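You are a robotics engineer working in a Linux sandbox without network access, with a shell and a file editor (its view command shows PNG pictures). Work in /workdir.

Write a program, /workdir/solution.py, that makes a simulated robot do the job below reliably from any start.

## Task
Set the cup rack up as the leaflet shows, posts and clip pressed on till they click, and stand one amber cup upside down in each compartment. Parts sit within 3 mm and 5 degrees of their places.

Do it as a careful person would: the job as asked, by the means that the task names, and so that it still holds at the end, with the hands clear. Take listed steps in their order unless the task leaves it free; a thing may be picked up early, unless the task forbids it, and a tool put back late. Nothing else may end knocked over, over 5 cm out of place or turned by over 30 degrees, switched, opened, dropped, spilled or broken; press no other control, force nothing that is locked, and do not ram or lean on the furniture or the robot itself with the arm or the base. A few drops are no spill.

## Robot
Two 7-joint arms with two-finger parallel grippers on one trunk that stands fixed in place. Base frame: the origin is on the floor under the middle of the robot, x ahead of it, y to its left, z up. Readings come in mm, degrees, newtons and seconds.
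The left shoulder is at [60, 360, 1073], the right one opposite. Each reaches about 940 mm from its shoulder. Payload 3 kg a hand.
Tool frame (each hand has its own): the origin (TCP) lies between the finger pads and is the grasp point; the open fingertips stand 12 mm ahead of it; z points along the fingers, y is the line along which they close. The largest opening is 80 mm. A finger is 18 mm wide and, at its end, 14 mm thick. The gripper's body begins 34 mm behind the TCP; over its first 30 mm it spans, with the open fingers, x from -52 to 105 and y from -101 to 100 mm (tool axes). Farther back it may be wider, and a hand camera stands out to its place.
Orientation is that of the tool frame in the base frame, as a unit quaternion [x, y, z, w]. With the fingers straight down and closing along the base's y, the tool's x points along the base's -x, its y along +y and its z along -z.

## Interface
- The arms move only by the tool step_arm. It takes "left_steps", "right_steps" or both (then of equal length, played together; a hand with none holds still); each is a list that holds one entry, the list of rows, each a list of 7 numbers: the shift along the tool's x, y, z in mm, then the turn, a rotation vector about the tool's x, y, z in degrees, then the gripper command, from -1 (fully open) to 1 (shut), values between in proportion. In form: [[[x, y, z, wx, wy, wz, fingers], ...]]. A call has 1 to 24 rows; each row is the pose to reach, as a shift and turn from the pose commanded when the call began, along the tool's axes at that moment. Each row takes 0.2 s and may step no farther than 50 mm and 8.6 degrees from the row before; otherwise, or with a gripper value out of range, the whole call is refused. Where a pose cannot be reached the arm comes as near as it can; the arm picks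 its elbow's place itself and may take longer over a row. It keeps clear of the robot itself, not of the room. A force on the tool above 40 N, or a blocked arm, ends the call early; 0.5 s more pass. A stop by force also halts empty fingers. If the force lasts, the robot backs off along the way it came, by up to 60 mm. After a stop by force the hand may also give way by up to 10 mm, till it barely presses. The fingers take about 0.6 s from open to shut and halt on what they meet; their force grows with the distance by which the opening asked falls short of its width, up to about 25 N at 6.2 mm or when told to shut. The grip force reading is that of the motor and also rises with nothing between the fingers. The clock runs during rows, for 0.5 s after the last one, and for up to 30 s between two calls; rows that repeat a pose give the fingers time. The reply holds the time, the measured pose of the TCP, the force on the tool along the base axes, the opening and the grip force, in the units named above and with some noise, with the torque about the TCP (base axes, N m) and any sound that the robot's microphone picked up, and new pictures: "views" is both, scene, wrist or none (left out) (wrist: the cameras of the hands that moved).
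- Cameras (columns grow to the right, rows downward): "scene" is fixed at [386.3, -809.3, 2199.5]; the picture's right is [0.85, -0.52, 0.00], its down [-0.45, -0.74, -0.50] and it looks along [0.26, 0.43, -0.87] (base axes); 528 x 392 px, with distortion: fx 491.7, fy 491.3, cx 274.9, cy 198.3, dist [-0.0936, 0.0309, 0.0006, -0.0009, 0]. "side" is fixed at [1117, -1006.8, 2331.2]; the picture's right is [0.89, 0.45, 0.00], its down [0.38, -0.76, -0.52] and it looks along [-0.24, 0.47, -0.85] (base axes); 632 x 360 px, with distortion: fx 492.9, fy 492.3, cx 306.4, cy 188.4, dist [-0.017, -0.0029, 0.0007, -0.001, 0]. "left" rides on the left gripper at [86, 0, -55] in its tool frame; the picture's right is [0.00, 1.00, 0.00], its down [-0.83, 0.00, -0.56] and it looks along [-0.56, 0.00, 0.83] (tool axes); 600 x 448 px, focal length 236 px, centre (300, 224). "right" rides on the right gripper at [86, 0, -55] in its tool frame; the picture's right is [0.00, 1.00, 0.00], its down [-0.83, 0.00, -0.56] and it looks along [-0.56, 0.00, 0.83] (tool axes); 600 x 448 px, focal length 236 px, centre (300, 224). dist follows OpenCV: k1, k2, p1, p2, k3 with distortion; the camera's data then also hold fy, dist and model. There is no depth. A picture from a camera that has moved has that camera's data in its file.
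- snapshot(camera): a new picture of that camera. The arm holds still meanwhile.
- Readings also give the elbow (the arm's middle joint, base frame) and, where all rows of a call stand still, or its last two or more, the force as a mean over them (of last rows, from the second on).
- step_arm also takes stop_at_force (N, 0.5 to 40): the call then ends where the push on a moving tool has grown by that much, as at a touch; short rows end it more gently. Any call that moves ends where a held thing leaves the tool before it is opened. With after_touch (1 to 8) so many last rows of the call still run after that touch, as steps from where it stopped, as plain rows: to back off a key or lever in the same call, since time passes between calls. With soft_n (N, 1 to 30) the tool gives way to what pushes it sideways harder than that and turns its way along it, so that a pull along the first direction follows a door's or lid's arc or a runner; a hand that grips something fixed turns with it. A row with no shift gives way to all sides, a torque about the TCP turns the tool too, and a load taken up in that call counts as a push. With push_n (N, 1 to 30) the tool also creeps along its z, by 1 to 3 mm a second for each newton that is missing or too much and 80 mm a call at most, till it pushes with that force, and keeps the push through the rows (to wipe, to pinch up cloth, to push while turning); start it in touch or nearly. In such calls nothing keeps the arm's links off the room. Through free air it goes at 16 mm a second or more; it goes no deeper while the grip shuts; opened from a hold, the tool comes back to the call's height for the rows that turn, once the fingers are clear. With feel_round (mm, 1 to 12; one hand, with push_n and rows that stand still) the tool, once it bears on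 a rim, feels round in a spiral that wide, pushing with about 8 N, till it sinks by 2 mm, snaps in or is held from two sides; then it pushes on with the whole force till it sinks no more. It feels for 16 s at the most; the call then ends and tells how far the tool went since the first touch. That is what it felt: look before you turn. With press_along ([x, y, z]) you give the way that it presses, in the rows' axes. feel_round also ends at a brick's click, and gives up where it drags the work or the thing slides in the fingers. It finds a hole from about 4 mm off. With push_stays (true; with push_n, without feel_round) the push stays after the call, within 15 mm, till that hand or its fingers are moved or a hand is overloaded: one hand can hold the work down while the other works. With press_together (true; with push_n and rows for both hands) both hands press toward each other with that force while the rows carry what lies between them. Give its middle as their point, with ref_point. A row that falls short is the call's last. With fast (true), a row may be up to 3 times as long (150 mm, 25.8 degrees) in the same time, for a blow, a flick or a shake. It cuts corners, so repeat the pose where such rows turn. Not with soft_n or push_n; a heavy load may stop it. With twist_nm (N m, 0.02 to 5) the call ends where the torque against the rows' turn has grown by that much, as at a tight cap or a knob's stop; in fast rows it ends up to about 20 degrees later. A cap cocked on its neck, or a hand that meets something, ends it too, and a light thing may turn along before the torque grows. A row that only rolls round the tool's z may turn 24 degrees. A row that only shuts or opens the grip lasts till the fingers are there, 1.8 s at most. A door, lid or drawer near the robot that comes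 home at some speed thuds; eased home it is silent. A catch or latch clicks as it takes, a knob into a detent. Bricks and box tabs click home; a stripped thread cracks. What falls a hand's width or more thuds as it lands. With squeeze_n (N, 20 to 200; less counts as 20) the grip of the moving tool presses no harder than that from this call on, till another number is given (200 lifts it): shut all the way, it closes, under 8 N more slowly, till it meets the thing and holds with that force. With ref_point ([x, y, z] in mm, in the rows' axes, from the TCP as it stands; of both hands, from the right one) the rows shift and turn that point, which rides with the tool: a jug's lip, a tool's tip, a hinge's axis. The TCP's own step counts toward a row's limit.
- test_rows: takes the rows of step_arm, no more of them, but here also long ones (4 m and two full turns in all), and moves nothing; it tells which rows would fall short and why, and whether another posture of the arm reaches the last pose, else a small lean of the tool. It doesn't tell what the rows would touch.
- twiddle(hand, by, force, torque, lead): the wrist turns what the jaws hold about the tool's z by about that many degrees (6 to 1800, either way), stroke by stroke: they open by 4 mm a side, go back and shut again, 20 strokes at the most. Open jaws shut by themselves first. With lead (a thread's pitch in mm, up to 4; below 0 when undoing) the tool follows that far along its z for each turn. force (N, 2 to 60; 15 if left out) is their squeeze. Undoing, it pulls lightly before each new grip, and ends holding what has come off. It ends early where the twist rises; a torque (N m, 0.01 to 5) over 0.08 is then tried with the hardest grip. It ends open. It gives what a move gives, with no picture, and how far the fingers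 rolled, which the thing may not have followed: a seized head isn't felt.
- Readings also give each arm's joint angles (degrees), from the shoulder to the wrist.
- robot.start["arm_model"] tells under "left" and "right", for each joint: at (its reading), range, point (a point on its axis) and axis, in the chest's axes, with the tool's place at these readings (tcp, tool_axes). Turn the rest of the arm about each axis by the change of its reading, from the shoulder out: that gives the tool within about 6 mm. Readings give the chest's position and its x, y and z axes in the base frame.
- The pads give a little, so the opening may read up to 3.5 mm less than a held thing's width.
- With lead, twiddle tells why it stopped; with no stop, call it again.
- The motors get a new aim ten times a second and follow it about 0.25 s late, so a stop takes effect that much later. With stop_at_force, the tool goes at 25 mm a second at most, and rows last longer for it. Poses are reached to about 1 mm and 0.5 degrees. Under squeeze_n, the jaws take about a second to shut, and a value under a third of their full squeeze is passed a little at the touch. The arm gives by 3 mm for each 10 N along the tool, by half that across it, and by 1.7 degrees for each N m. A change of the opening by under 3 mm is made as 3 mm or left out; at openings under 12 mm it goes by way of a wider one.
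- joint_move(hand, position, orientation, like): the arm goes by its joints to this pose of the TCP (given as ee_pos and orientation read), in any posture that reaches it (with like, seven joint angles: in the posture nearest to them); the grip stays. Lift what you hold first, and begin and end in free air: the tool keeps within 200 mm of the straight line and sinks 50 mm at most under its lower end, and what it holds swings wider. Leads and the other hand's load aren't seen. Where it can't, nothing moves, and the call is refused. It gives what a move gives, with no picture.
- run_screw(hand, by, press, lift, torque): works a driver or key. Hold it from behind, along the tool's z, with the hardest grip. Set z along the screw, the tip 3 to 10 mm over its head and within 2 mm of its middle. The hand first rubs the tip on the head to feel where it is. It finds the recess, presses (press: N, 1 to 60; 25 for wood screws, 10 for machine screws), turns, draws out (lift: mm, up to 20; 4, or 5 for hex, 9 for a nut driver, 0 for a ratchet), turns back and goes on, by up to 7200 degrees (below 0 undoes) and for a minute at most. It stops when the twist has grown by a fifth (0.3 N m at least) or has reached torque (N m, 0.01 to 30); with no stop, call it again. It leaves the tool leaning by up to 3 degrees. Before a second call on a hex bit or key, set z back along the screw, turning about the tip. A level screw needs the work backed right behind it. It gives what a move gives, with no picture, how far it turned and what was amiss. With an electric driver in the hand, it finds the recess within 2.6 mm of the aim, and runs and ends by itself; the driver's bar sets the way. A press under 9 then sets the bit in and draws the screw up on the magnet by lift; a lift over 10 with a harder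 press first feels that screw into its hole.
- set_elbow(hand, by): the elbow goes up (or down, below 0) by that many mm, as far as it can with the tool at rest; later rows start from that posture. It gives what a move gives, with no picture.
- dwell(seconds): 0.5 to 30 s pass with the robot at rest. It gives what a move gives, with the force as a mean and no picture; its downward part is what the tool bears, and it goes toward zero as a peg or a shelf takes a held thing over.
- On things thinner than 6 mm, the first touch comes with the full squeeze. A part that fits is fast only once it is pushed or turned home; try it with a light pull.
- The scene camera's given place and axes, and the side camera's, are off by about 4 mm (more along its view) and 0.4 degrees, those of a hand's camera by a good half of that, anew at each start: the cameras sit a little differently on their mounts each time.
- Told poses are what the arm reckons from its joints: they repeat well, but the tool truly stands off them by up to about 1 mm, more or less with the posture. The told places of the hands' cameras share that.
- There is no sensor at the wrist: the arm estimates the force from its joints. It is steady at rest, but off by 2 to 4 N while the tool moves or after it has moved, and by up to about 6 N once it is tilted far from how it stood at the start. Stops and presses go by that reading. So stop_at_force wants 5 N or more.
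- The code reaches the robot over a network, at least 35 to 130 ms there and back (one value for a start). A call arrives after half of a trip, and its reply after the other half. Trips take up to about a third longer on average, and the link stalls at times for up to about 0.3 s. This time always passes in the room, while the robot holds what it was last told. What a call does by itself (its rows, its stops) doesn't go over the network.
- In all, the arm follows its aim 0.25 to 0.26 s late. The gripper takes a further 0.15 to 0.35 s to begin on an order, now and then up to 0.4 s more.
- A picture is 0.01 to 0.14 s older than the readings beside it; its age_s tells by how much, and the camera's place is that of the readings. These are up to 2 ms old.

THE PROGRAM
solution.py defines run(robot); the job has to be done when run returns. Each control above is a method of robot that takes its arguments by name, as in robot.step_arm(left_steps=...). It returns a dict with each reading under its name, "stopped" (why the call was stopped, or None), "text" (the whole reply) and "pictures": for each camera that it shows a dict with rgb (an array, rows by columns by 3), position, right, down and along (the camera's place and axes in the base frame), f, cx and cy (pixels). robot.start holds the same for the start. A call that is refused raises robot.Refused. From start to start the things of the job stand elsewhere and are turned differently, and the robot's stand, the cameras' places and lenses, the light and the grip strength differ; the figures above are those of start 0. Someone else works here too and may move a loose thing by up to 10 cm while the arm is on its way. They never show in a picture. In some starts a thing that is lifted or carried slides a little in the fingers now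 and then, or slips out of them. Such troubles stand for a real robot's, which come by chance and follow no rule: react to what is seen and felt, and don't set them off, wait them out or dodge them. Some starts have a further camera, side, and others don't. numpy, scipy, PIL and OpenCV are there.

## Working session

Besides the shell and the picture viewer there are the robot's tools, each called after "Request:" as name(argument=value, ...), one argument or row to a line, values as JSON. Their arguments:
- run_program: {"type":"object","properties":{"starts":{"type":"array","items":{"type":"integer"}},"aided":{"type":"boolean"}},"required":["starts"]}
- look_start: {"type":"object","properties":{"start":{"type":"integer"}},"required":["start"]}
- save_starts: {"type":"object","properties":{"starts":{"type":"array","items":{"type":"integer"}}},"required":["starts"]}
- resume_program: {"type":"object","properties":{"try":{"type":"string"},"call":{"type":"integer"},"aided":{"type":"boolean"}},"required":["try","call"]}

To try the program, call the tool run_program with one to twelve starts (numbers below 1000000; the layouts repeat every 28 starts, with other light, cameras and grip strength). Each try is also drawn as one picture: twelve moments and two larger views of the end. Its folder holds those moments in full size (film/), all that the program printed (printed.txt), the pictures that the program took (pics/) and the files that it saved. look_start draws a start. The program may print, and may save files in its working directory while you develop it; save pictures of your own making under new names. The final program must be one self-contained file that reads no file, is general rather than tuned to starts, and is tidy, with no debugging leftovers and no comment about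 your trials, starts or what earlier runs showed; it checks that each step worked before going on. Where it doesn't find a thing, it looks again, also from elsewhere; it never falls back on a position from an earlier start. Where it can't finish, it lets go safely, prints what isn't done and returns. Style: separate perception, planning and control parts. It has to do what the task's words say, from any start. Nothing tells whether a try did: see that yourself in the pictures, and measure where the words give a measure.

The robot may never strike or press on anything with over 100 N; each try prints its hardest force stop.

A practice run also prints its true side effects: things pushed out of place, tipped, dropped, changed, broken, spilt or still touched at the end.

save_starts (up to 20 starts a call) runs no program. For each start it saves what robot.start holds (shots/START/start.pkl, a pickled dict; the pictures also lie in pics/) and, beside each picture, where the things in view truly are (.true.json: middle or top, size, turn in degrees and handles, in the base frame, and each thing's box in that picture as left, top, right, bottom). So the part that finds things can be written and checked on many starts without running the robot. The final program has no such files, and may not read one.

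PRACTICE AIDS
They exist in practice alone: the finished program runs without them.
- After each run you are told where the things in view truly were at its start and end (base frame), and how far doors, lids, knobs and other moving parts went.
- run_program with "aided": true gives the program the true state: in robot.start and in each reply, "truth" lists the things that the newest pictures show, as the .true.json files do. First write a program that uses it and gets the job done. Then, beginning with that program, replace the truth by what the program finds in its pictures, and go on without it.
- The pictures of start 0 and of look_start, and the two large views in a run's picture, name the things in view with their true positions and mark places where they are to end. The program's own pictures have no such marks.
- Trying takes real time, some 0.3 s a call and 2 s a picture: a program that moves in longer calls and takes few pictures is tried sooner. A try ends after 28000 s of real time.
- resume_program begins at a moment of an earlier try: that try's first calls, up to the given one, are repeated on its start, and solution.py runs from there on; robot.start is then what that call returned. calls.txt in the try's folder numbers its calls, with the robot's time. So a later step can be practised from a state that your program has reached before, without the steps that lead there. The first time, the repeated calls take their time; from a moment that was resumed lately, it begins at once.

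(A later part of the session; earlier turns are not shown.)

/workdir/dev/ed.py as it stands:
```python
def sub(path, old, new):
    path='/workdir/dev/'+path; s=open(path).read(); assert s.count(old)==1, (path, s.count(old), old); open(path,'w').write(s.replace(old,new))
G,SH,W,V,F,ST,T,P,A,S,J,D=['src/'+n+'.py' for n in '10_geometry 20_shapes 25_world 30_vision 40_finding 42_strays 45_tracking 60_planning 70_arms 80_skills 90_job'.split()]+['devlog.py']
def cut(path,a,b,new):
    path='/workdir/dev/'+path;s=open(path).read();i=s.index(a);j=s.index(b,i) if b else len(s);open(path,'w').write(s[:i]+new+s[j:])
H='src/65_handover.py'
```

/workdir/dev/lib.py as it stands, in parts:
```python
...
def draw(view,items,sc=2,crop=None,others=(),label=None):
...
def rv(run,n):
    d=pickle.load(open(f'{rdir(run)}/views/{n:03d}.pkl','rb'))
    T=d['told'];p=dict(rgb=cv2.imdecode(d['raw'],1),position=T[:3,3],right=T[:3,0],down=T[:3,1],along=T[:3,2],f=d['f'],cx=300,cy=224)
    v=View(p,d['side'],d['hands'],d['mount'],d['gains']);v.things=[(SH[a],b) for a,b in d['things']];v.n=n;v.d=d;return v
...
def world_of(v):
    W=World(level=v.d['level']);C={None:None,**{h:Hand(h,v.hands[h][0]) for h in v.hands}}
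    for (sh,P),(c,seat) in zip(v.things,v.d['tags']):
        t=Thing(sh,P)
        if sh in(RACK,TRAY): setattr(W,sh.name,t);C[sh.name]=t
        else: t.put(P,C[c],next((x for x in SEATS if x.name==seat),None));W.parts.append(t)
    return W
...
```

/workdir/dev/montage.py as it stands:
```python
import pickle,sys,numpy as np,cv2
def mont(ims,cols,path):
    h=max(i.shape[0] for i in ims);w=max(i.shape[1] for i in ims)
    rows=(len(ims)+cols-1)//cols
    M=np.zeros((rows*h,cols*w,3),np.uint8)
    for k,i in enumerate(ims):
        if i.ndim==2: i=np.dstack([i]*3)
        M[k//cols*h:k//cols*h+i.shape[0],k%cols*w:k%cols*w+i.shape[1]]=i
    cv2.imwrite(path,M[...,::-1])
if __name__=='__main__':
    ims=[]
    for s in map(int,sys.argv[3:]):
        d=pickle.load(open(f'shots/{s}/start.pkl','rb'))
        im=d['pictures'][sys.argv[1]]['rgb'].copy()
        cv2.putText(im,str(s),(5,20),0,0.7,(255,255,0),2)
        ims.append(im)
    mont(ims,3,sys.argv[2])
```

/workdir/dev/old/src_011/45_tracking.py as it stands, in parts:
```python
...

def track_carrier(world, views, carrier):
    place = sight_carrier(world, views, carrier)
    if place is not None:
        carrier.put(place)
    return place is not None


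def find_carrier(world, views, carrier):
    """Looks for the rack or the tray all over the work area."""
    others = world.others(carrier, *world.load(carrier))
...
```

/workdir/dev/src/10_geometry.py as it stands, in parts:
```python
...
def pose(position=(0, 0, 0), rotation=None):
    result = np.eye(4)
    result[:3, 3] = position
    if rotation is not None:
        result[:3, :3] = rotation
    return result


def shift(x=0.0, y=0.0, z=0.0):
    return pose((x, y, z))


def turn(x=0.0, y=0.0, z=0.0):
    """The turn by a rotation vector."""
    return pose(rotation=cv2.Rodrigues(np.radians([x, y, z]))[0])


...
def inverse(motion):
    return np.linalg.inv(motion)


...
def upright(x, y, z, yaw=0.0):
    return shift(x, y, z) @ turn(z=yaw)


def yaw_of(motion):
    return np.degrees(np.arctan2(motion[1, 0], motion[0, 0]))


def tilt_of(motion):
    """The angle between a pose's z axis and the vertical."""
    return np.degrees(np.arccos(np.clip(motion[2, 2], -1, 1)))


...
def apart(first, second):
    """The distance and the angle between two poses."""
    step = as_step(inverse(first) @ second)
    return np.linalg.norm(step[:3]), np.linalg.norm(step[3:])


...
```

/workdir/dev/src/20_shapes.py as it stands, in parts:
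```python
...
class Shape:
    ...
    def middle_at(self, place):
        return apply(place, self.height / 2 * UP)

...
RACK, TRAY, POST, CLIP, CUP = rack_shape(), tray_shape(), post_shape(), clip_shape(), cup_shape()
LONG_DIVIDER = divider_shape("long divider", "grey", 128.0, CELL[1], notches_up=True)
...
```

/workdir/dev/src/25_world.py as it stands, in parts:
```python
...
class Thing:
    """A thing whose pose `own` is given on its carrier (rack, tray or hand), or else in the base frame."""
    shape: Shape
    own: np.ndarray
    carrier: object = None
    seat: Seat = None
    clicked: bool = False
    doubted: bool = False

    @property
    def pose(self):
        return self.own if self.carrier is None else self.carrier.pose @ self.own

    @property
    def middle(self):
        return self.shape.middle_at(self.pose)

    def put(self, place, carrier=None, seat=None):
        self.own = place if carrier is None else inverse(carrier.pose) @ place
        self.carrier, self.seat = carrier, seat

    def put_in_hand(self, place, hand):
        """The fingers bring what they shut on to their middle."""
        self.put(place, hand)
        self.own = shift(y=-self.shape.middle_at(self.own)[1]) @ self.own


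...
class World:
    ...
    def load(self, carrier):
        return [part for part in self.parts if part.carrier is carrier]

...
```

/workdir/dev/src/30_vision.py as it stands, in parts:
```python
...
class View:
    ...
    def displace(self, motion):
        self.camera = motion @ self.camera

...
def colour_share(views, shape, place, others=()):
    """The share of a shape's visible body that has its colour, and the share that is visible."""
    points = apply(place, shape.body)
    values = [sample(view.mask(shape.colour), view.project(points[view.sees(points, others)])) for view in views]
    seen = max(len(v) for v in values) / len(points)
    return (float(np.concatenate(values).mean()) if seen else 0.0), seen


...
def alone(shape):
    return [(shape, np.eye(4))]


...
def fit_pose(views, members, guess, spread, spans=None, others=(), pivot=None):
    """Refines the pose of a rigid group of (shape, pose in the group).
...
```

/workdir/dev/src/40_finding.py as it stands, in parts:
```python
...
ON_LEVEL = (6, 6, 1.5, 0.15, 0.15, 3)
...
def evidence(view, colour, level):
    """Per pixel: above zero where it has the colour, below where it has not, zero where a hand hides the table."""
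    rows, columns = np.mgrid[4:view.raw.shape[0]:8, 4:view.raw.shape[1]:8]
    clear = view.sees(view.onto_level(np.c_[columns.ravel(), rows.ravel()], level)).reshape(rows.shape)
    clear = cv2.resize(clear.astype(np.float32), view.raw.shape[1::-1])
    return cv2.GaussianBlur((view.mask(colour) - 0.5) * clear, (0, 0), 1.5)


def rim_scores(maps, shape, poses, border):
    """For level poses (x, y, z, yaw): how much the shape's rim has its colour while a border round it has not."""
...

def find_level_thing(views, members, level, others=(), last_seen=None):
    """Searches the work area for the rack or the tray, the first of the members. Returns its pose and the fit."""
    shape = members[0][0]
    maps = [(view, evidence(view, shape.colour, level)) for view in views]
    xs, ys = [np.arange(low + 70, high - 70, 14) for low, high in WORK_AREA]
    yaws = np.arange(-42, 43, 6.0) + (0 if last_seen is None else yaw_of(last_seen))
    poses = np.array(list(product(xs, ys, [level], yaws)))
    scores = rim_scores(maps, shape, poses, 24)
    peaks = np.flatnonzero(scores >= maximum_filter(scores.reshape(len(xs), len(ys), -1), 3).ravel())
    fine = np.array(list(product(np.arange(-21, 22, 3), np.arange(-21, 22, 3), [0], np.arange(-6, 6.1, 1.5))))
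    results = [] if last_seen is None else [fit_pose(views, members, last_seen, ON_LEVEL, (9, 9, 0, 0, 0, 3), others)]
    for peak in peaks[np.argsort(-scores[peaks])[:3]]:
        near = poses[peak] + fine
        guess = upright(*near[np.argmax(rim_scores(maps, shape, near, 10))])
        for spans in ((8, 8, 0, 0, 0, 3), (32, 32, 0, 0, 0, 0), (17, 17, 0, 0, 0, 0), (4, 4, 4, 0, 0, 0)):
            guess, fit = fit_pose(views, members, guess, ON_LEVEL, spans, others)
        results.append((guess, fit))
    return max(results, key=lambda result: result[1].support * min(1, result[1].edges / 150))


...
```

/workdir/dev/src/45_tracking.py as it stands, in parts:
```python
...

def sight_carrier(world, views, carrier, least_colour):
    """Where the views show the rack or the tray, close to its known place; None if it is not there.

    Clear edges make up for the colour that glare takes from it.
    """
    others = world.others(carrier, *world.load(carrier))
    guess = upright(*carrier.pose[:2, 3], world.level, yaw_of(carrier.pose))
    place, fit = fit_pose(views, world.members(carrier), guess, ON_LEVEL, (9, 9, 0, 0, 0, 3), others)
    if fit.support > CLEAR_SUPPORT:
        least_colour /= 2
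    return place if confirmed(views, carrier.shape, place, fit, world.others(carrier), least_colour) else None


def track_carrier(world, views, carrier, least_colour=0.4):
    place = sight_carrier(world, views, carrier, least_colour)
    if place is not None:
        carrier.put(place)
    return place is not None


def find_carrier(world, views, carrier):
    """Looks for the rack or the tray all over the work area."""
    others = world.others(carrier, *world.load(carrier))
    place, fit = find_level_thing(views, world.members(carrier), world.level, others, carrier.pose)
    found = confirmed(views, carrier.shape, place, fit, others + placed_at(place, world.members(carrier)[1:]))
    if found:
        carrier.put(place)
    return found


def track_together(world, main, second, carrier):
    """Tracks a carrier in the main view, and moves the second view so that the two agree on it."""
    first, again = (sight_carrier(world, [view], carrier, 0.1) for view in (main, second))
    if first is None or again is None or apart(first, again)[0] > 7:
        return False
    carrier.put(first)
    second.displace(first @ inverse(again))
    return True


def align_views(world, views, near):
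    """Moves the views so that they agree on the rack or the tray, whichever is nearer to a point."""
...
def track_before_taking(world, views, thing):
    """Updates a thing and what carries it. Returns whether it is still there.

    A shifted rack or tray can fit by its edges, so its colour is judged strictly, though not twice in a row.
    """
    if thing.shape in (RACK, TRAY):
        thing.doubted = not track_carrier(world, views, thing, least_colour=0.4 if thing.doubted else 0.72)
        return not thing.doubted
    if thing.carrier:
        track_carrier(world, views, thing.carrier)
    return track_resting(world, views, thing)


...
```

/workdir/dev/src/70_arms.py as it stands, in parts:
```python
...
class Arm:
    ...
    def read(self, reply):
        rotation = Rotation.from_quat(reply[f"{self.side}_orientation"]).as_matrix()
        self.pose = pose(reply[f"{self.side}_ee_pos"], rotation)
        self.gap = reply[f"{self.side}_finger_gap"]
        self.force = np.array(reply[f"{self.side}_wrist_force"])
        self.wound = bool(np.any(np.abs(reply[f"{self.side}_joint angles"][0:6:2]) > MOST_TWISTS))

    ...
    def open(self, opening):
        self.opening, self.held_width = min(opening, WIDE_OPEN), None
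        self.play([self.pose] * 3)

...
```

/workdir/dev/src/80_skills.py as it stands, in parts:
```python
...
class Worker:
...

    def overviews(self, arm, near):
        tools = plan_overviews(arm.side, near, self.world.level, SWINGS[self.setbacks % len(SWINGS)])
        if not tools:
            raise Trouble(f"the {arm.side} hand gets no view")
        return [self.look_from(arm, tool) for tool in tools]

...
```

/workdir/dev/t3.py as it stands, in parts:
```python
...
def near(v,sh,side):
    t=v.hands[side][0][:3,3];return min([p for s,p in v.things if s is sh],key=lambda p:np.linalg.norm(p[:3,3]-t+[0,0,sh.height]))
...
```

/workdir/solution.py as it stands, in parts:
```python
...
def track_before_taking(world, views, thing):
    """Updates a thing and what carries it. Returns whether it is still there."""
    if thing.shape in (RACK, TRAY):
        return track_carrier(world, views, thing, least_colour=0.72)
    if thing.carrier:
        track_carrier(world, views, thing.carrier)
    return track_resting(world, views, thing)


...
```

```bash
cd /workdir/dev; cat > t23.py <<'E'
from lib import *
pairs=[]
for d in sorted(glob.glob('/workdir/runs/02[0-8]_start*')):
    try: L=open(d+'/log.txt').read()
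    except: continue
    r,s=int(d.split('/')[-1][:3]),int(d.split('start')[1])
    for m in re.finditer(r'#(\d+) look . (\w+)/both_views\n#\d+ look . \w+/both_views\n    (ok|NO) rack .*? s ([\d.]+) \d+ c ([\d.]+) [\d.]+\n    (ok|NO) rack .*? s ([\d.]+) \d+ c ([\d.]+)',L):
        pairs.append((r,s,int(m[1]),m[2],m[3]==m[6]=='ok',*[float(m[k]) for k in(4,5,7,8)]))
pickle.dump(pairs,open('/tmp/pairs.pkl','wb'))
A=np.array([p[5:] for p in pairs if p[4]]);print(len(A))
for k in range(4): print(np.percentile(A[:,k],[0,0.5,2,5,10,25,50]))
print('mean c',np.percentile(A[:,[1,3]].mean(1),[0,0.5,2,5,10,25,50]),'min',np.percentile(A[:,[1,3]].min(1),[0,0.5,2,5,10,25,50]))
for p in sorted(pairs,key=lambda p:p[6]+p[8])[:40]: print(p)
E
python3 t23.py
```

```text
1233
[0.26 0.34 0.37 0.39 0.41 0.44 0.49]
[0.49 0.64 0.75 0.79 0.87 0.97 0.99]
[0.26 0.3  0.32 0.36 0.39 0.43 0.47]
[0.28 0.38 0.51 0.59 0.66 0.76 0.9 ]
mean c [0.5  0.66 0.72 0.77 0.8  0.86 0.93] min [0.28 0.38 0.51 0.59 0.66 0.75 0.87]
(24, 9, 41, 'insert', False, 0.11, 0.41, 0.09, 0.36)
(20, 100, 41, 'insert', False, 0.23, 0.45, 0.13, 0.42)
(23, 105, 41, 'insert', False, 0.24, 0.47, 0.15, 0.4)
(28, 8, 41, 'insert', True, 0.26, 0.52, 0.3, 0.48)
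(28, 8, 46, 'let_go', True, 0.37, 0.49, 0.26, 0.59)
(20, 101, 302, 'insert', True, 0.49, 0.98, 0.41, 0.28)
(20, 96, 338, 'insert', True, 0.37, 0.56, 0.44, 0.71)
(20, 96, 343, 'let_go', True, 0.36, 0.59, 0.44, 0.69)
(20, 101, 288, 'insert', True, 0.47, 1.0, 0.41, 0.31)
(20, 96, 335, 'insert', True, 0.38, 0.62, 0.44, 0.69)
(20, 101, 307, 'let_go', True, 0.45, 0.98, 0.39, 0.35)
(20, 93, 283, 'insert', True, 0.49, 1.0, 0.32, 0.34)
(20, 101, 293, 'let_go', True, 0.48, 0.99, 0.4, 0.36)
(20, 94, 333, 'let_go', True, 0.39, 0.92, 0.48, 0.43)
(23, 103, 290, 'insert', True, 0.48, 0.99, 0.31, 0.36)
(23, 111, 364, 'let_go', True, 0.42, 0.63, 0.39, 0.72)
(20, 94, 299, 'insert', True, 0.45, 1.0, 0.44, 0.38)
(20, 99, 424, 'insert', True, 0.49, 0.72, 0.48, 0.66)
(23, 103, 304, 'insert', True, 0.49, 1.0, 0.31, 0.39)
(24, 9, 445, 'insert', True, 0.51, 1.0, 0.41, 0.39)
(24, 9, 459, 'insert', True, 0.51, 0.99, 0.41, 0.4)
(20, 101, 317, 'insert', True, 0.43, 0.89, 0.43, 0.51)
(20, 101, 322, 'let_go', True, 0.41, 0.9, 0.41, 0.5)
(23, 103, 295, 'let_go', True, 0.44, 1.0, 0.3, 0.4)
(23, 112, 316, 'insert', True, 0.46, 0.75, 0.34, 0.65)
(24, 9, 464, 'let_go', True, 0.48, 0.98, 0.4, 0.42)
(23, 108, 326, 'let_go', True, 0.41, 0.89, 0.45, 0.52)
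(24, 9, 450, 'let_go', True, 0.51, 0.98, 0.4, 0.44)
(23, 111, 359, 'insert', True, 0.46, 0.75, 0.4, 0.69)
(20, 94, 304, 'let_go', True, 0.43, 0.97, 0.44, 0.49)
(24, 3, 227, 'insert', True, 0.51, 0.76, 0.33, 0.7)
(24, 9, 474, 'insert', True, 0.45, 0.89, 0.46, 0.57)
(20, 91, 243, 'insert', True, 0.41, 0.98, 0.42, 0.49)
(23, 104, 318, 'let_go', True, 0.41, 0.87, 0.48, 0.6)
(23, 107, 313, 'insert', True, 0.44, 0.74, 0.45, 0.73)
(23, 110, 299, 'insert', True, 0.38, 1.0, 0.44, 0.47)
(23, 110, 313, 'insert', True, 0.45, 0.98, 0.46, 0.49)
(28, 2, 247, 'insert', True, 0.47, 1.0, 0.39, 0.47)
(23, 103, 319, 'insert', True, 0.46, 0.79, 0.38, 0.68)
(23, 110, 304, 'let_go', True, 0.37, 0.97, 0.45, 0.51)
```

```bash
cd /workdir/dev; cat > t24.py <<'E'
from lib import *
import lib
pairs=[p for p in pickle.load(open('/tmp/pairs.pkl','rb')) if p[4] and p[3]=='insert' and p[:2]!=(28,8)]
rng=np.random.default_rng(int(sys.argv[1]))
rec=[]
_c=lib.confirmed
def c(views,shape,place,fit,others,*a):
    rec.append((round(fit.support,2),round(colour_share(views,shape,place,others)[0],2)));return _c(views,shape,place,fit,others,*a)
lib.confirmed=c
out=[]
for i in rng.permutation(len(pairs))[:int(sys.argv[2])]:
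    r,s,n=pairs[i][:3]
    for k in range(5):
        vs=[rv((r,s),n+j) for j in(0,1)];W=world_of(vs[0])
        a=rng.uniform(0,2*np.pi) if k>2 else rng.integers(4)*np.pi/2+rng.normal(0,.06);d=rng.uniform(14,100)
        dv=d*np.array([np.cos(a),np.sin(a)]);true=W.rack.pose;W.rack.put(shift(*dv)@true);rec.clear()
        ok=track_together(W,*vs,W.rack);err=apart(W.rack.pose,true)[0]
        bad=ok and err>7;out.append((k>2,bad))
        if bad: print((r,s,n),len(W.load(W.rack)),dv,round(err),rec,pairs[i][5:],flush=True)
out=np.array(out);print('axis',out[~out[:,0],1].mean(),'any',out[out[:,0],1].mean())
E
export OMP_NUM_THREADS=1; (python3 t24.py 1 25 > /tmp/o1.txt &  python3 t24.py 2 25 > /tmp/o2.txt; wait); cat /tmp/o1.txt /tmp/o2.txt | cut -c1-150
```

```text
(20, 94, 108) 4 [-0.06 27.96] 29 [(0.29, 0.91), (0.23, 0.68)] (0.54, 0.95, 0.48, 0.93)
(20, 94, 108) 4 [ -8.92 -47.09] 47 [(0.23, 0.62), (0.19, 0.54)] (0.54, 0.95, 0.48, 0.93)
(20, 94, 108) 4 [-22.78  94.09] 91 [(0.23, 0.29), (0.18, 0.12)] (0.54, 0.95, 0.48, 0.93)
(28, 2, 247) 3 [-22.39  -0.58] 15 [(0.32, 0.97), (0.25, 0.4)] (0.47, 1.0, 0.39, 0.47)
(28, 2, 247) 3 [-1.38 36.76] 29 [(0.22, 0.38), (0.2, 0.47)] (0.47, 1.0, 0.39, 0.47)
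(28, 2, 247) 3 [38.53  4.83] 47 [(0.22, 0.66), (0.21, 0.17)] (0.47, 1.0, 0.39, 0.47)
(20, 92, 125) 5 [-80.66  -6.14] 78 [(0.22, 0.15), (0.29, 0.37)] (0.47, 0.75, 0.58, 0.79)
(22, 25, 127) 5 [  2.64 -78.41] 85 [(0.35, 0.54), (0.42, 0.4)] (0.44, 0.76, 0.53, 0.96)
(22, 25, 127) 5 [-2.56 78.12] 86 [(0.28, 0.4), (0.27, 0.28)] (0.44, 0.76, 0.53, 0.96)
(23, 104, 71) 2 [ 3.92 73.55] 71 [(0.37, 0.59), (0.24, 0.64)] (0.6, 1.0, 0.49, 0.97)
(23, 104, 71) 2 [-1.2  77.06] 71 [(0.37, 0.59), (0.25, 0.67)] (0.6, 1.0, 0.49, 0.97)
(23, 104, 71) 2 [-46.64  30.46] 51 [(0.23, 0.27), (0.18, 0.46)] (0.6, 1.0, 0.49, 0.97)
(22, 23, 185) 7 [22.08  1.3 ] 24 [(0.25, 0.82), (0.19, 0.6)] (0.53, 0.97, 0.49, 0.95)
(22, 23, 185) 7 [-78.84  -3.55] 73 [(0.26, 0.39), (0.18, 0.33)] (0.53, 0.97, 0.49, 0.95)
(23, 102, 99) 3 [ 1.97 29.04] 29 [(0.22, 0.37), (0.22, 0.64)] (0.46, 0.98, 0.39, 0.92)
(23, 102, 99) 3 [-24.9  -2.8] 30 [(0.23, 0.82), (0.17, 0.44)] (0.46, 0.98, 0.39, 0.92)
(22, 25, 71) 2 [  1.69 -29.46] 28 [(0.32, 0.58), (0.32, 0.9)] (0.58, 1.0, 0.49, 0.99)
(22, 25, 71) 2 [  3.74 -73.19] 71 [(0.27, 0.45), (0.3, 0.56)] (0.58, 1.0, 0.49, 0.99)
(22, 25, 71) 2 [ -7.21 -43.63] 44 [(0.25, 0.54), (0.32, 0.89)] (0.58, 1.0, 0.49, 0.99)
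(28, 2, 102) 2 [58.85 -5.  ] 61 [(0.31, 0.94), (0.22, 0.56)] (0.58, 1.0, 0.53, 0.97)
(28, 2, 102) 2 [32.25  0.76] 27 [(0.28, 0.71), (0.3, 0.6)] (0.58, 1.0, 0.53, 0.97)
(28, 2, 102) 2 [  1.73 -27.57] 28 [(0.32, 0.59), (0.34, 0.97)] (0.58, 1.0, 0.53, 0.97)
(20, 90, 250) 11 [-66.33  -2.91] 72 [(0.24, 0.43), (0.19, 0.4)] (0.49, 0.99, 0.45, 0.72)
(20, 92, 56) 1 [-57.78  -6.41] 58 [(0.21, 0.23), (0.21, 0.5)] (0.55, 1.0, 0.6, 0.98)
(20, 92, 56) 1 [-16.66  17.36] 20 [(0.2, 0.4), (0.17, 0.72)] (0.55, 1.0, 0.6, 0.98)
(20, 96, 71) 1 [  1.1  -45.61] 43 [(0.36, 0.6), (0.24, 0.47)] (0.54, 1.0, 0.5, 0.97)
(20, 96, 71) 1 [  0.04 -23.53] 28 [(0.38, 0.78), (0.26, 0.61)] (0.54, 1.0, 0.5, 0.97)
(20, 96, 71) 1 [ 2.94 34.05] 29 [(0.42, 0.95), (0.24, 0.69)] (0.54, 1.0, 0.5, 0.97)
(24, 5, 56) 1 [  5.01 -99.32] 100 [(0.39, 0.73), (0.27, 0.54)] (0.61, 1.0, 0.6, 0.98)
(24, 5, 56) 1 [  2.55 -41.03] 43 [(0.39, 0.69), (0.3, 0.58)] (0.61, 1.0, 0.6, 0.98)
(24, 5, 56) 1 [ -3.24 -16.73] 14 [(0.48, 0.99), (0.34, 0.89)] (0.61, 1.0, 0.6, 0.98)
(24, 5, 56) 1 [17.41  4.  ] 14 [(0.24, 0.85), (0.33, 0.91)] (0.61, 1.0, 0.6, 0.98)
(20, 94, 41) 0 [  6.49 -53.24] 57 [(0.52, 0.79), (0.29, 0.42)] (0.68, 1.0, 0.64, 0.93)
(20, 94, 41) 0 [ 2.71 78.87] 72 [(0.44, 0.8), (0.29, 0.47)] (0.68, 1.0, 0.64, 0.93)
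(20, 94, 41) 0 [  0.15 -74.69] 72 [(0.5, 0.93), (0.29, 0.54)] (0.68, 1.0, 0.64, 0.93)
axis 0.30666666666666664 any 0.24
(23, 110, 56) 1 [-28.5   2.4] 29 [(0.23, 0.32), (0.24, 0.57)] (0.65, 1.0, 0.52, 0.99)
(23, 111, 110) 4 [ 1.82 28.92] 27 [(0.29, 0.81), (0.22, 0.61)] (0.56, 1.0, 0.42, 0.79)
(23, 111, 110) 4 [ -4.37 -37.82] 36 [(0.24, 0.67), (0.2, 0.43)] (0.56, 1.0, 0.42, 0.79)
(24, 11, 107) 3 [ -2.75 -45.85] 45 [(0.23, 0.54), (0.28, 0.59)] (0.51, 0.97, 0.53, 0.94)
(24, 11, 107) 3 [66.67 -0.83] 74 [(0.36, 0.57), (0.23, 0.29)] (0.51, 0.97, 0.53, 0.94)
(24, 11, 107) 3 [70.73 -7.25] 74 [(0.36, 0.58), (0.23, 0.27)] (0.51, 0.97, 0.53, 0.94)
(20, 100, 52) 0 [15.31  0.56] 14 [(0.41, 0.91), (0.35, 0.83)] (0.68, 0.99, 0.52, 0.97)
(20, 100, 52) 0 [-29.18  -0.67] 29 [(0.36, 0.4), (0.28, 0.79)] (0.68, 0.99, 0.52, 0.97)
(23, 107, 56) 1 [  0.64 -17.8 ] 14 [(0.46, 0.94), (0.35, 0.88)] (0.59, 1.0, 0.6, 0.98)
(23, 107, 56) 1 [80.  4.] 87 [(0.25, 0.57), (0.25, 0.45)] (0.59, 1.0, 0.6, 0.98)
(23, 107, 56) 1 [ 5.67 83.6 ] 86 [(0.43, 0.87), (0.27, 0.61)] (0.59, 1.0, 0.6, 0.98)
(23, 111, 128) 5 [-51.48  -1.94] 57 [(0.2, 0.48), (0.2, 0.55)] (0.46, 0.76, 0.52, 0.81)
(23, 111, 128) 5 [ 1.27 93.54] 88 [(0.22, 0.35), (0.26, 0.22)] (0.46, 0.76, 0.52, 0.81)
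(23, 111, 128) 5 [-20.29   2.96] 18 [(0.2, 0.6), (0.21, 0.56)] (0.46, 0.76, 0.52, 0.81)
(22, 25, 145) 6 [ 0.88 32.2 ] 29 [(0.22, 0.53), (0.26, 0.59)] (0.57, 0.9, 0.53, 0.96)
(23, 108, 82) 2 [27.87 -0.22] 27 [(0.26, 0.68), (0.26, 0.61)] (0.54, 0.99, 0.45, 0.93)
(23, 108, 82) 2 [-90.67   8.35] 85 [(0.24, 0.9), (0.2, 0.32)] (0.54, 0.99, 0.45, 0.93)
(24, 5, 262) 8 [ -2.79 -83.77] 85 [(0.29, 0.24), (0.26, 0.44)] (0.51, 1.0, 0.54, 0.97)
(24, 5, 262) 8 [81.25  0.78] 73 [(0.39, 0.47), (0.21, 0.39)] (0.51, 1.0, 0.54, 0.97)
(20, 91, 271) 14 [-1.17 95.38] 86 [(0.2, 0.19), (0.2, 0.24)] (0.36, 1.0, 0.47, 0.96)
(22, 24, 92) 2 [  5.77 -80.04] 85 [(0.28, 0.61), (0.26, 0.45)] (0.59, 0.98, 0.52, 0.97)
(22, 24, 92) 2 [ -1.21 -54.31] 56 [(0.26, 0.5), (0.32, 0.48)] (0.59, 0.98, 0.52, 0.97)
(22, 24, 92) 2 [  8.85 -21.74] 27 [(0.32, 0.57), (0.3, 0.82)] (0.59, 0.98, 0.52, 0.97)
(20, 96, 86) 2 [92.46  8.51] 87 [(0.24, 0.72), (0.19, 0.43)] (0.51, 0.98, 0.4, 0.92)
(20, 96, 86) 2 [31.56 -1.68] 29 [(0.24, 0.68), (0.27, 0.66)] (0.51, 0.98, 0.4, 0.92)
(20, 96, 86) 2 [  2.03 -38.21] 43 [(0.24, 0.51), (0.25, 0.86)] (0.51, 0.98, 0.4, 0.92)
(20, 96, 99) 3 [-71.56  -0.99] 72 [(0.36, 0.56), (0.23, 0.27)] (0.46, 0.96, 0.39, 0.74)
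(20, 96, 99) 3 [35.32  2.62] 30 [(0.24, 0.67), (0.21, 0.38)] (0.46, 0.96, 0.39, 0.74)
(20, 96, 99) 3 [ 0.82 30.07] 27 [(0.2, 0.31), (0.23, 0.42)] (0.46, 0.96, 0.39, 0.74)
(20, 95, 339) 17 [-80.19   0.99] 72 [(0.17, 0.5), (0.17, 0.4)] (0.45, 0.94, 0.41, 0.8)
(20, 92, 107) 4 [ -1.66 -40.14] 44 [(0.24, 0.6), (0.21, 0.48)] (0.56, 0.93, 0.48, 0.88)
(20, 92, 107) 4 [ 2.02 47.9 ] 47 [(0.28, 0.88), (0.21, 0.61)] (0.56, 0.93, 0.48, 0.88)
(20, 100, 168) 6 [  7.68 -69.  ] 79 [(0.2, 0.46), (0.24, 0.78)] (0.48, 0.95, 0.46, 0.97)
(20, 100, 168) 6 [-72.15   4.27] 74 [(0.22, 0.53), (0.23, 0.26)] (0.48, 0.95, 0.46, 0.97)
(24, 9, 401) 12 [-20.4    9.81] 14 [(0.26, 0.49), (0.17, 0.67)] (0.52, 0.96, 0.44, 0.75)
(24, 5, 437) 15 [-68.04  -2.19] 73 [(0.19, 0.36), (0.22, 0.31)] (0.5, 0.95, 0.43, 0.59)
(23, 108, 41) 0 [31.05 -0.93] 28 [(0.32, 0.5), (0.4, 0.79)] (0.68, 1.0, 0.64, 0.98)
(23, 108, 41) 0 [  1.61 -39.55] 44 [(0.5, 0.8), (0.3, 0.48)] (0.68, 1.0, 0.64, 0.98)
(23, 108, 41) 0 [89.43  3.15] 86 [(0.27, 0.42), (0.32, 0.96)] (0.68, 1.0, 0.64, 0.98)
axis 0.4533333333333333 any 0.1
```

```bash
cd /workdir/dev; python3 - <<'E'
from ed import *
sub(F,'''def find_level_thing(views, members, level, others=(), last_seen=None):
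''','''def fit_level(views, members, guess, others):
    """Fits a level pose from a rough guess, trying the neighbouring places at which a mesh fits, too."""
    for spans in ((8, 8, 0, 0, 0, 3), (32, 32, 0, 0, 0, 0), (17, 17, 0, 0, 0, 0), (4, 4, 4, 0, 0, 0)):
        guess, fit = fit_pose(views, members, guess, ON_LEVEL, spans, others)
    return guess, fit


def find_level_thing(views, members, level, others=(), last_seen=None):
''')
sub(F,'''        guess = upright(*near[np.argmax(rim_scores(maps, shape, near, 10))])
        for spans in ((8, 8, 0, 0, 0, 3), (32, 32, 0, 0, 0, 0), (17, 17, 0, 0, 0, 0), (4, 4, 4, 0, 0, 0)):
            guess, fit = fit_pose(views, members, guess, ON_LEVEL, spans, others)
        results.append((guess, fit))
''','''        results.append(fit_level(views, members, upright(*near[np.argmax(rim_scores(maps, shape, near, 10))]), others))
''')
sub(T,'''def track_together(world, main, second, carrier):
''','''def fits_better_elsewhere(world, views, carrier):
    """Whether a carrier has been shifted, so that only some of its long edges and its mesh fit where it was."""
    members, others = world.members(carrier), world.others(carrier, *world.load(carrier))
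    maps = [(view, evidence(view, carrier.shape.colour, world.level)) for view in views]
    xs, ys = carrier.pose[:2, 3:] + np.arange(-108, 109, 4)
    poses = np.array(list(product(xs, ys, [world.level], [yaw_of(carrier.pose)])))
    guess = upright(*poses[np.argmax(rim_scores(maps, carrier.shape, poses, 10))])
    if apart(guess, carrier.pose)[0] < 7:
        return False
    place, there = fit_level(views, members, guess, others)
    here = fit_pose(views, members, carrier.pose, ON_LEVEL, None, others)[1]
    return apart(place, carrier.pose)[0] > 7 and there.support > here.support


def track_together(world, main, second, carrier):
''')
sub(T,'''    second.displace(first @ inverse(again))
    return True
''','''    second.displace(first @ inverse(again))
    return not fits_better_elsewhere(world, [main, second], carrier)
''')
E
cat > t25.py <<'E'
from lib import *
import lib
pairs=[p for p in pickle.load(open('/tmp/pairs.pkl','rb')) if p[4] and p[:2]!=(28,8)]
rng=np.random.default_rng(0)
pairs.sort(key=lambda p:p[6]+p[8])
sel=pairs[:50]+[pairs[i] for i in rng.permutation(len(pairs))[:100]]
_f=lib.fit_level;rec=[]
def f(views,members,guess,others):
    r=_f(views,members,guess,others);rec.append((guess[:2,3],r[0][:2,3],round(r[1].support,2)));return r
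lib.fit_level=f
k=0;T=[]
for p in sel:
    r,s,n=p[:3];vs=[rv((r,s),n+j) for j in(0,1)];W=world_of(vs[0]);rec.clear();t=time.process_time()
    ok=track_together(W,*vs,W.rack);T.append(time.process_time()-t);k+=bool(rec)
    if rec and (not ok or np.linalg.norm(rec[0][1]-W.rack.pose[:2,3])>7): print(p,ok,rec[0][0]-W.rack.pose[:2,3],rec[0][1]-W.rack.pose[:2,3],rec[0][2],flush=True)
print('refits',k,len(sel),np.percentile(T,[10,50,90]))
E
export OMP_NUM_THREADS=1; (timeout 550 python3 t24.py 1 25 > /tmp/o1.txt & timeout 550 python3 t25.py > /tmp/o2.txt; wait); cat /tmp/o1.txt /tmp/o2.txt | cut -c1-150
```

```text
axis 0.0 any 0.0
refits 68 150 [0.48 1.04 4.67]
```

```bash
cd /workdir/dev; cat > t26.py <<'E'
from lib import *
import lib
cases=[]
for d in sorted(glob.glob('/workdir/runs/02[0-8]_start*')):
    try: L=open(d+'/log.txt').read()
    except: continue
    r,s=int(d.split('/')[-1][:3]),int(d.split('start')[1])
    for m in re.finditer(r'#(\d+) look . (\S+)\n    ok (rack|tray) .*? s ([\d.]+) \d+ c ([\d.]+) [\d.]+\n(?!    [oN])',L):
        if m[2].split('/')[-1] not in('overviews','both_views','seek') and m[3]==sys.argv[1]: cases.append((r,s,int(m[1]),m[2],m[3],float(m[4]),float(m[5])))
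print(Counter(c[3] for c in cases))
rng=np.random.default_rng(0);cases.sort(key=lambda c:c[6])
st=Counter()
for c in cases[:10]+[cases[i] for i in rng.permutation(len(cases))[:50]]:
    v=rv(c[:2],c[2]);W=world_of(v);C=getattr(W,c[4]);track_carrier(W,[v],C);true=C.pose;st['n']+=1
    if fits_better_elsewhere(W,[v],C): print('false alarm',c,flush=True);st['alarm']+=1
    for k in range(4):
        a=rng.uniform(0,2*np.pi) if k>1 else rng.integers(4)*np.pi/2+rng.normal(0,.06);dv=rng.uniform(14,100)*np.array([np.cos(a),np.sin(a)])
        C.put(shift(*dv)@true);st['m']+=1
        if track_carrier(W,[v],C) and apart(C.pose,true)[0]>7:
            st['lenient']+=1;r=not fits_better_elsewhere(W,[v],C);st['rival']+=r
            C.put(shift(*dv)@true);s=track_carrier(W,[v],C,0.72);st['strict']+=s;st['both']+=s and r
print(st)
E
export OMP_NUM_THREADS=1; (timeout 570 python3 t26.py rack > /tmp/o1.txt 2>&1 & timeout 570 python3 t26.py tray > /tmp/o2.txt 2>&1; wait); cat /tmp/o1.txt /tmp/o2.txt | cut -c1-250
```

```text
Counter({'slide_back/push': 80, 'draw_near/take': 57, 'draw_near/drag': 57, 'make_room/take': 15, 'make_room/drag': 10, 'fetch/push': 8, 'make_room/push': 2})
false alarm (28, 10, 422, 'slide_back/push', 'rack', 0.29, 0.79)
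Counter({'m': 240, 'lenient': 112, 'n': 60, 'strict': 44, 'rival': 9, 'both': 8, 'alarm': 1})
Counter({'draw_near/take': 46, 'draw_near/drag': 46, 'slide_back/take': 41, 'slide_back/drag': 41, 'make_room/take': 3, 'make_room/drag': 3})
false alarm (28, 10, 415, 'slide_back/drag', 'tray', 0.25, 0.47)
Counter({'m': 240, 'n': 60, 'lenient': 50, 'strict': 24, 'rival': 7, 'both': 4, 'alarm': 1})
```

```bash
cd /workdir/dev; python3 - <<'E'
from ed import *
sub(W,'''    doubted: bool = False
''','')
sub(T,'''    """Updates a thing and what carries it. Returns whether it is still there.

    A shifted rack or tray can fit by its edges, so its colour is judged strictly, though not twice in a row.
    """
    if thing.shape in (RACK, TRAY):
        thing.doubted = not track_carrier(world, views, thing, least_colour=0.4 if thing.doubted else 0.72)
        return not thing.doubted
    if thing.carrier:
        track_carrier(world, views, thing.carrier)
''','''    """Updates a thing and what carries it. Returns whether it is still there."""
    if thing.shape in (RACK, TRAY):
        return track_carrier(world, views, thing)
    if thing.carrier and (place := sight_carrier(world, views, thing.carrier)) is not None:
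        thing.carrier.put(place)
''')
sub(T,'def sight_carrier(world, views, carrier, least_colour):','def sight_carrier(world, views, carrier, least_colour=0.4):')
s=open(T).read()
i=s.index('def fits_better_elsewhere');j=s.index('def track_together');blk=s[i:j];s=s[:i]+s[j:]
i=s.index('def track_carrier');j=s.index('def find_carrier')
s=s[:i]+blk+'''def track_carrier(world, views, carrier):
    place = sight_carrier(world, views, carrier)
    if place is None:
        return False
    carrier.put(place)
    return not fits_better_elsewhere(world, views, carrier)


'''+s[j:]
open(T,'w').write(s)
E
grep -n "track_carrier\|sight_carrier" src/*.py; grep -n "TROUBLE\|FOUND\|rescue\|DROP\|ROOM\|^==" ../runs/028_start10/log.txt | cut -c1-200 | head -90
```

```text
src/45_tracking.py:14:def sight_carrier(world, views, carrier, least_colour=0.4):
src/45_tracking.py:41:def track_carrier(world, views, carrier):
src/45_tracking.py:42:    place = sight_carrier(world, views, carrier)
src/45_tracking.py:61:    first, again = (sight_carrier(world, [view], carrier, 0.1) for view in (main, second))
src/45_tracking.py:73:        seen = sight_carrier(world, [view], carrier, 0.1)
src/45_tracking.py:140:        return track_carrier(world, views, thing)
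src/45_tracking.py:141:    if thing.carrier and (place := sight_carrier(world, views, thing.carrier)) is not None:
src/80_skills.py:197:        if not track_carrier(self.world, [arm.look()], carrier):
src/80_skills.py:206:        if not track_carrier(self.world, [self.look_from(arm, shift(z=70) @ plan[1])], carrier):
src/80_skills.py:214:        if not track_carrier(self.world, [arm.look()], carrier):
src/80_skills.py:341:        if not track_carrier(self.world, [arm.look()], self.world.rack):
1:== finding the rack and the tray
35:== drawing the rack near
39:TROUBLE the rack is not where it was
40:== looking again
83:== drawing the rack near
95:== drawing the tray near
115:DROP planned far long divider 40.01
116:== far long divider
117:DROP now
119:TROUBLE the load slipped in the right hand
120:== looking again
177:   FOUND long divider [71, 73, 76, 78] [678.1 177.7 771.9] t172 true ([675.0, 179.0, 770.0], 0)
179:   rescue left [682.3 271.7 792.9] lean 45.71 w 4.0 15 (0, 0, 0) cpu 2.15
199:== far long divider
212:TROUBLE the long divider is not seen in the hand
213:== looking again
234:TROUBLE the tray is not in sight
235:== looking again
295:   FOUND long divider [126, 128, 131, 133] none
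311:   FOUND long divider [135, 138, 141, 143] none
328:   FOUND short divider [145, 147, 150, 152] [792.5 122.2 769.4] t6 true ([789.0, 123.0, 770.0], 0)
346:   FOUND short divider [155, 157, 160, 162] [838.9 105.1 772. ] t15 true ([836.0, 107.0, 770.0], 7)
363:   FOUND post [164, 166, 169, 171] [632.5 231.8 780. ] t18 true
382:   FOUND clip [174, 176, 179, 181] [629.7  53.6 759.7] t13 true
384:== drawing the tray near
404:== far long divider
430:TROUBLE no long divider is in sight and within reach
432:== looking again
488:   FOUND long divider [223, 225, 228, 230] none
504:   FOUND long divider [232, 235, 238, 240] none
522:   FOUND short divider [242, 245, 248, 250] [822.1 101.7 772.6] t8 true ([823.0, 103.0, 770.0], 7)
528:TROUBLE no long divider is in sight and within reach
530:== looking again
585:   FOUND long divider [264, 266, 269, 271] none
601:   FOUND long divider [273, 276, 279, 281] none
606:TROUBLE no long divider is in sight and within reach
608:== looking again
666:   FOUND long divider [295, 297, 300, 302] none
683:   FOUND long divider [304, 307, 310, 312] none
688:TROUBLE no long divider is in sight and within reach
690:== looking again
745:   FOUND long divider [326, 328, 331, 333] none
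761:   FOUND long divider [335, 338, 341, 343] none
766:TROUBLE no long divider is in sight and within reach
768:== looking again
828:   FOUND long divider [358, 360, 363, 365] none
844:   FOUND long divider [368, 370, 373, 375] none
850:TROUBLE no long divider is in sight and within reach
852:== looking again
908:   FOUND long divider [390, 392, 395, 397] none
926:   FOUND long divider [399, 402, 405, 407] none
928:== sliding the tray back
940:== sliding the rack back
950:== withdrawing the hands
```

```bash
cd /workdir/dev; sed -n '160,235p' ../runs/028_start10/log.txt | cut -c1-170; cat > t22.py <<'E'
from lib import *
vs=[rv((28,10),n) for n in (71,73,76,78)];W=world_of(vs[0])
near=np.array([678,178,772.]);align_views(W,vs,near)
sh=LONG_DIVIDER;m=shift(z=22);ims=[]
g=upright(675,179,748,yaw_of(W.tray.pose))
res=[]
for place in (g,g@m@turn(y=180)@inverse(m)):
    for spans in ((6, 6, 8, 0, 0, 0), (3, 0, 3, 0, 14, 0), (3,51,3,0,0,0), (3, 3, 5, 0, 0, 0)):
        place, fit = fit_pose(vs, alone(sh), place, (5, 5, 5, 6, 8, 6), spans, W.others(), place @ m)
        print(sh.middle_at(place),tilt_of(place),fit.support,fit.edges)
    res.append((sh,place))
for v in vs: ims.append(draw(v,res[:1],2,crop=(near,700,420),label=v.n))
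mont(ims,2,'/tmp/a.png')
E
python3 t22.py
```

```text
    ok cup [ 696.2 -423.   748.9] -0.0 d [-2.4  1.5 -0.3 -0.  -0.  -0. ] s 0.23 305 c 0.83 1.0
   guesses long divider [59, 61, 63, 65, 67, 69] [678.5 191.1 766.5] t1 [675.5 165.7 770.8] t5
#70 t157 w184 stand_by/go L [674.7 208.  898. ] g 79.9 F [-1.7 -2.2  0.9] j 3 29 13  
#71 look L review/seek
#72 t160 w186 stand_by/go L [586.4 192.5 916.1] g 79.9 F [-1.6 -1.  -2.3] j 12 10 5  
#73 look L review/seek
#74 t163 w188 clear_way/park L [ 640.2  430.2 1000.6] g 79.9 F [-0.2  0.  -0.5] j -3 10 -3  
#75 t168 w191 stand_by/go R [520.6 250.4 908.8] g 79.4 F [ 0.1 -0.3  1.3] j 56 47 2  
#76 look R review/seek
#77 t171 w194 stand_by/go R [626.6 114.8 917.3] g 79.4 F [-1.1 -0.5  0.2] j 15 42 30  
#78 look R review/seek
    ok tray [721.5 178.7 740.9] 0.4 d [ 0.1 -0.   0.1 -0.1  0.   0. ] s 0.43 1610 c 0.96 0.63
    ok tray [720.9 178.9 740.8] 0.4 d [-0.5  0.3 -0.   0.  -0.   0. ] s 0.42 1544 c 0.92 0.53
    ok tray [720.5 180.7 741.1] 0.9 d [-0.8  2.   0.3 -0.1 -0.   0.5] s 0.47 1516 c 0.99 0.61
    ok tray [721.3 180.5 740.7] 0.9 d [-0.   1.8 -0.2  0.  -0.1  0.5] s 0.46 1639 c 0.96 0.67
   guesses long divider [71, 73, 76, 78] [674.9 165.  775. ] t9 [675.1 146.4 773.8] t10
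    ok long divider [675.  178.  793.7] -4.4 d [-0. -0. -0. -0. -0.  0.] s 0.46 1467 c 0.95 1.0
   FOUND long divider [71, 73, 76, 78] [678.1 177.7 771.9] t172 true ([675.0, 179.0, 770.0], 0)
   plan none cpu 0.15
   rescue left [682.3 271.7 792.9] lean 45.71 w 4.0 15 (0, 0, 0) cpu 2.15
#79 t186 w221 take/go L [674.6 272.8 841.3] g 19.4 F [-0.5  2.8 -0.5] j -6 34 5  
#80 look L fetch/take
    ok tray [720.9 180.1 740.6] 0.4 d [-0.4  1.4 -0.2  0.3 -0.2  0.1] s 0.45 1797 c 0.99 0.51
    ok long divider [674.2 178.7 793. ] -4.4 d [-0.  -0.2  0.2 -0.  -0.  -0. ] s 0.54 228 c 1.0 1.0
#81 t190 w224 lower_fingers/feel L [682.1 272.8 789.2] g 19.4 F [-1.8  0.5 -3.2] j -6 42 6  
#82 t192 w226 grip/open L [682.2 272.8 789.1] g 3.7 F [-0.8  1.4 -3.5] j -6 42 6  
#83 t194 w231 fetch/rise L [682.1 272.6 814.2] g 4.0 F [-1.1  1.6 -8.4] j -6 38 6  
#84 t198 w240 hand_over/park R [ 639.4 -430.2 1001. ] g 19.1 F [-0.2 -0.9 -0.5] j -20 10 13  
#85 t203 w250 hand_over/go L [ 684.4  226.9 1045.3] g 4.0 F [-2.1 -0.2 -2.8] j 1 20 8 HEARD thud, thud, thud, thud 
#86 t208 w257 hand_over/go L [ 689.5  149.7 1002.1] g 4.0 F [-1.6  0.9 -2.6] j -18 26 29  
#87 t212 w263 attempt/hand_over R [690.1  40.7 909.8] g 19.1 F [-1.2 -2.4  1.4] j -12 53 48  
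#88 look L attempt/hand_over
#89 look R attempt/hand_over
    ok long divider [690.  122.9 900.2] 179.6 d [ 0.  -0.2  3.9 -2.2  0.   0. ] s 0.43 405 c 0.99 0.85
#90 t216 w270 hand_over/feel R [689.4  78.7 865.7] g 19.1 F [-1.  -3.4  0.6] j -9 62 50  
#91 t218 w274 grip/open R [689.5  78.5 864.9] g 4.0 F [-2.4 -1.9  2.4] j -9 62 50  
#92 t220 w276 hand_over/open L [ 690.   150.  1002.6] g 15.8 F [-1.2  1.3 -1.8] j -18 26 29  
#93 t223 w279 attempt/hand_over L [ 690.5  257.1 1076. ] g 15.8 F [-1.   1.8 -3.7] j -27 20 26  
#94 t226 w284 hand_over/park L [640.3 430.4 998.6] g 15.8 F [-1.6 -1.  -1.5] j -15 10 8  
== far long divider
#95 t231 w290 attempt/go R [ 733.1 -161.2  857. ] g 4.0 F [-1.  1.  8.] j 20 46 0  
#96 t234 w296 stand_by/go L [ 429.4   -7.6 1021.8] g 80.1 F [-2.1  2.1 -2.4] j -2 -13 48  
#97 look R insert/both_views
#98 look L insert/both_views
    ok rack [ 695.2 -123.   741.1] 0.0 d [-0.2 -0.   0.3  0.1  0.  -0. ] s 0.65 620 c 0.97 0.56
    ok rack [ 694.9 -124.9  740.9] -0.5 d [-0.6 -2.   0.  -0.  -0.1 -0.5] s 0.49 695 c 0.9 0.7
    NO long divider [ 732.4 -120.4  824. ] 179.6 d [ 3.3  0.9 -5.3 -0.  -1.   0.4] s 0.15 451 c 0.96 0.75
#99 t239 w305 put_down/go R [ 668.2 -409.2  905.4] g 4.0 F [-0.3 -0.9  0.1] j 7 31 -9  
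#100 t243 w310 put_down/go R [ 619.8 -599.8  824. ] g 4.0 F [-1.6  0.1  0.6] j -6 42 -17  
#101 t245 w313 put_down/feel R [ 620.9 -601.7  788.2] g 4.0 F [-1.1 -1.4  0.4] j -7 45 -16  10 (right hand): the force on the tool changed by as much as was asked
#102 t247 w315 release/open R [ 620.6 -601.4  788.1] g 15.0 F [-1.  -1.2  0.6] j -7 45 -16  
#103 t249 w316 put_down/release R [ 621.3 -601.7  848.1] g 15.0 F [-2.  -0.9  0.3] j -6 38 -17  
TROUBLE the long divider is not seen in the hand
== looking again
#104 t251 w317 back_off/rise R [ 621.3 -601.3  906.6] g 15.0 F [-0.6 -1.7  0. ] j -6 33 -17  
#105 t255 w319 stand_by/go R [ 637.3 -114.2  993.3] g 79.6 F [-0.5 -0.6  0.7] j 23 22 -2  
#106 look R review_carrier/overviews
#107 t258 w321 stand_by/go R [ 657.7 -168.7  994. ] g 79.6 F [-1.9 -0.4  0.5] j 16 22 2  
#108 look R review_carrier/overviews
    ok rack [ 695.4 -122.9  740.8] 0.0 d [ 0. -0. -0. -0. -0. -0.] s 0.64 1961 c 0.96 1.0
    NO post [623.5 138.6 748.3] 0.5 d [ 2.3 -2.9 -0.1  0.   0.   0. ] s 0.08 91 c 0.13 1.0
    NO clip [629.5  74.3 747.9] 1.5 d [ 7.8 -3.5 -0.   0.   0.   0.7] s 0.12 137 c 0.52 1.0
    ok cup [ 858.7 -340.   749.1] 0.0 d [ 0.9 -0.2 -0.1 -0.  -0.  -0. ] s 0.44 158 c 0.89 0.94
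    ok cup [ 698.8 -338.9  749.2] 0.0 d [ 1.5 -0.7  0.5  0.  -0.   0. ] s 0.38 307 c 0.58 1.0
    ok cup [ 778.3 -424.3  749.7] 0.0 d [ 1.5 -0.8  0.2  0.  -0.   0. ] s 0.35 154 c 0.91 0.84
    ok cup [ 779.3 -339.5  748.8] 0.0 d [ 1.4 -0.6 -0.1  0.  -0.   0. ] s 0.39 203 c 0.85 1.0
    ok cup [ 698.1 -424.1  749.1] -0.0 d [ 2.  -1.1  0.2  0.  -0.   0. ] s 0.35 163 c 0.83 0.91
    NO post [623.5 138.7 748. ] 0.5 d [ 2.3 -2.6 -0.1  0.   0.   0. ] s 0.08 91 c 0.12 1.0
    NO clip [629.6  73.6 747.7] 1.2 d [ 7.9 -3.7 -0.1  0.   0.   0.7] s 0.13 135 c 0.53 1.0
#109 t264 w331 stand_by/go L [679.7 222.  992.9] g 80.1 F [-2.2 -0.5 -1.2] j -5 25 22  
#110 look L review_carrier/overviews
#111 t267 w333 stand_by/go L [662.9 164.6 992.4] g 80.1 F [-0.8  0.4 -1.8] j 2 24 16  
#112 look L review_carrier/overviews
    NO tray [732.2 210.2 738.9] -0.7 d [-0.   0.  -0.1 -0.1  0.1  0. ] s 0.16 2934 c 0.93 0.72
TROUBLE the tray is not in sight
== looking again
[675.65 177.52 771.72] 1.5454543906276015 0.20475741550085455 1396
[675.01 177.93 772.14] 2.765591478355987 0.2592754666341235 1424
[675.01 178.06 772.09] 1.853095806535732 0.3019613392666503 1407
[675.2  177.89 771.56] 0.30120296300319715 0.4959700225620014 1431
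[675.8  177.43 772.15] 178.13104805668362 0.1970898983152604 1430
[675.29 177.69 771.93] 177.2139543896975 0.24086269786081785 1398
[675.6  177.94 771.63] 177.92415222449807 0.2626260754479864 1378
[675.19 177.76 771.66] 179.45954176921222 0.41454172569217373 1384
```

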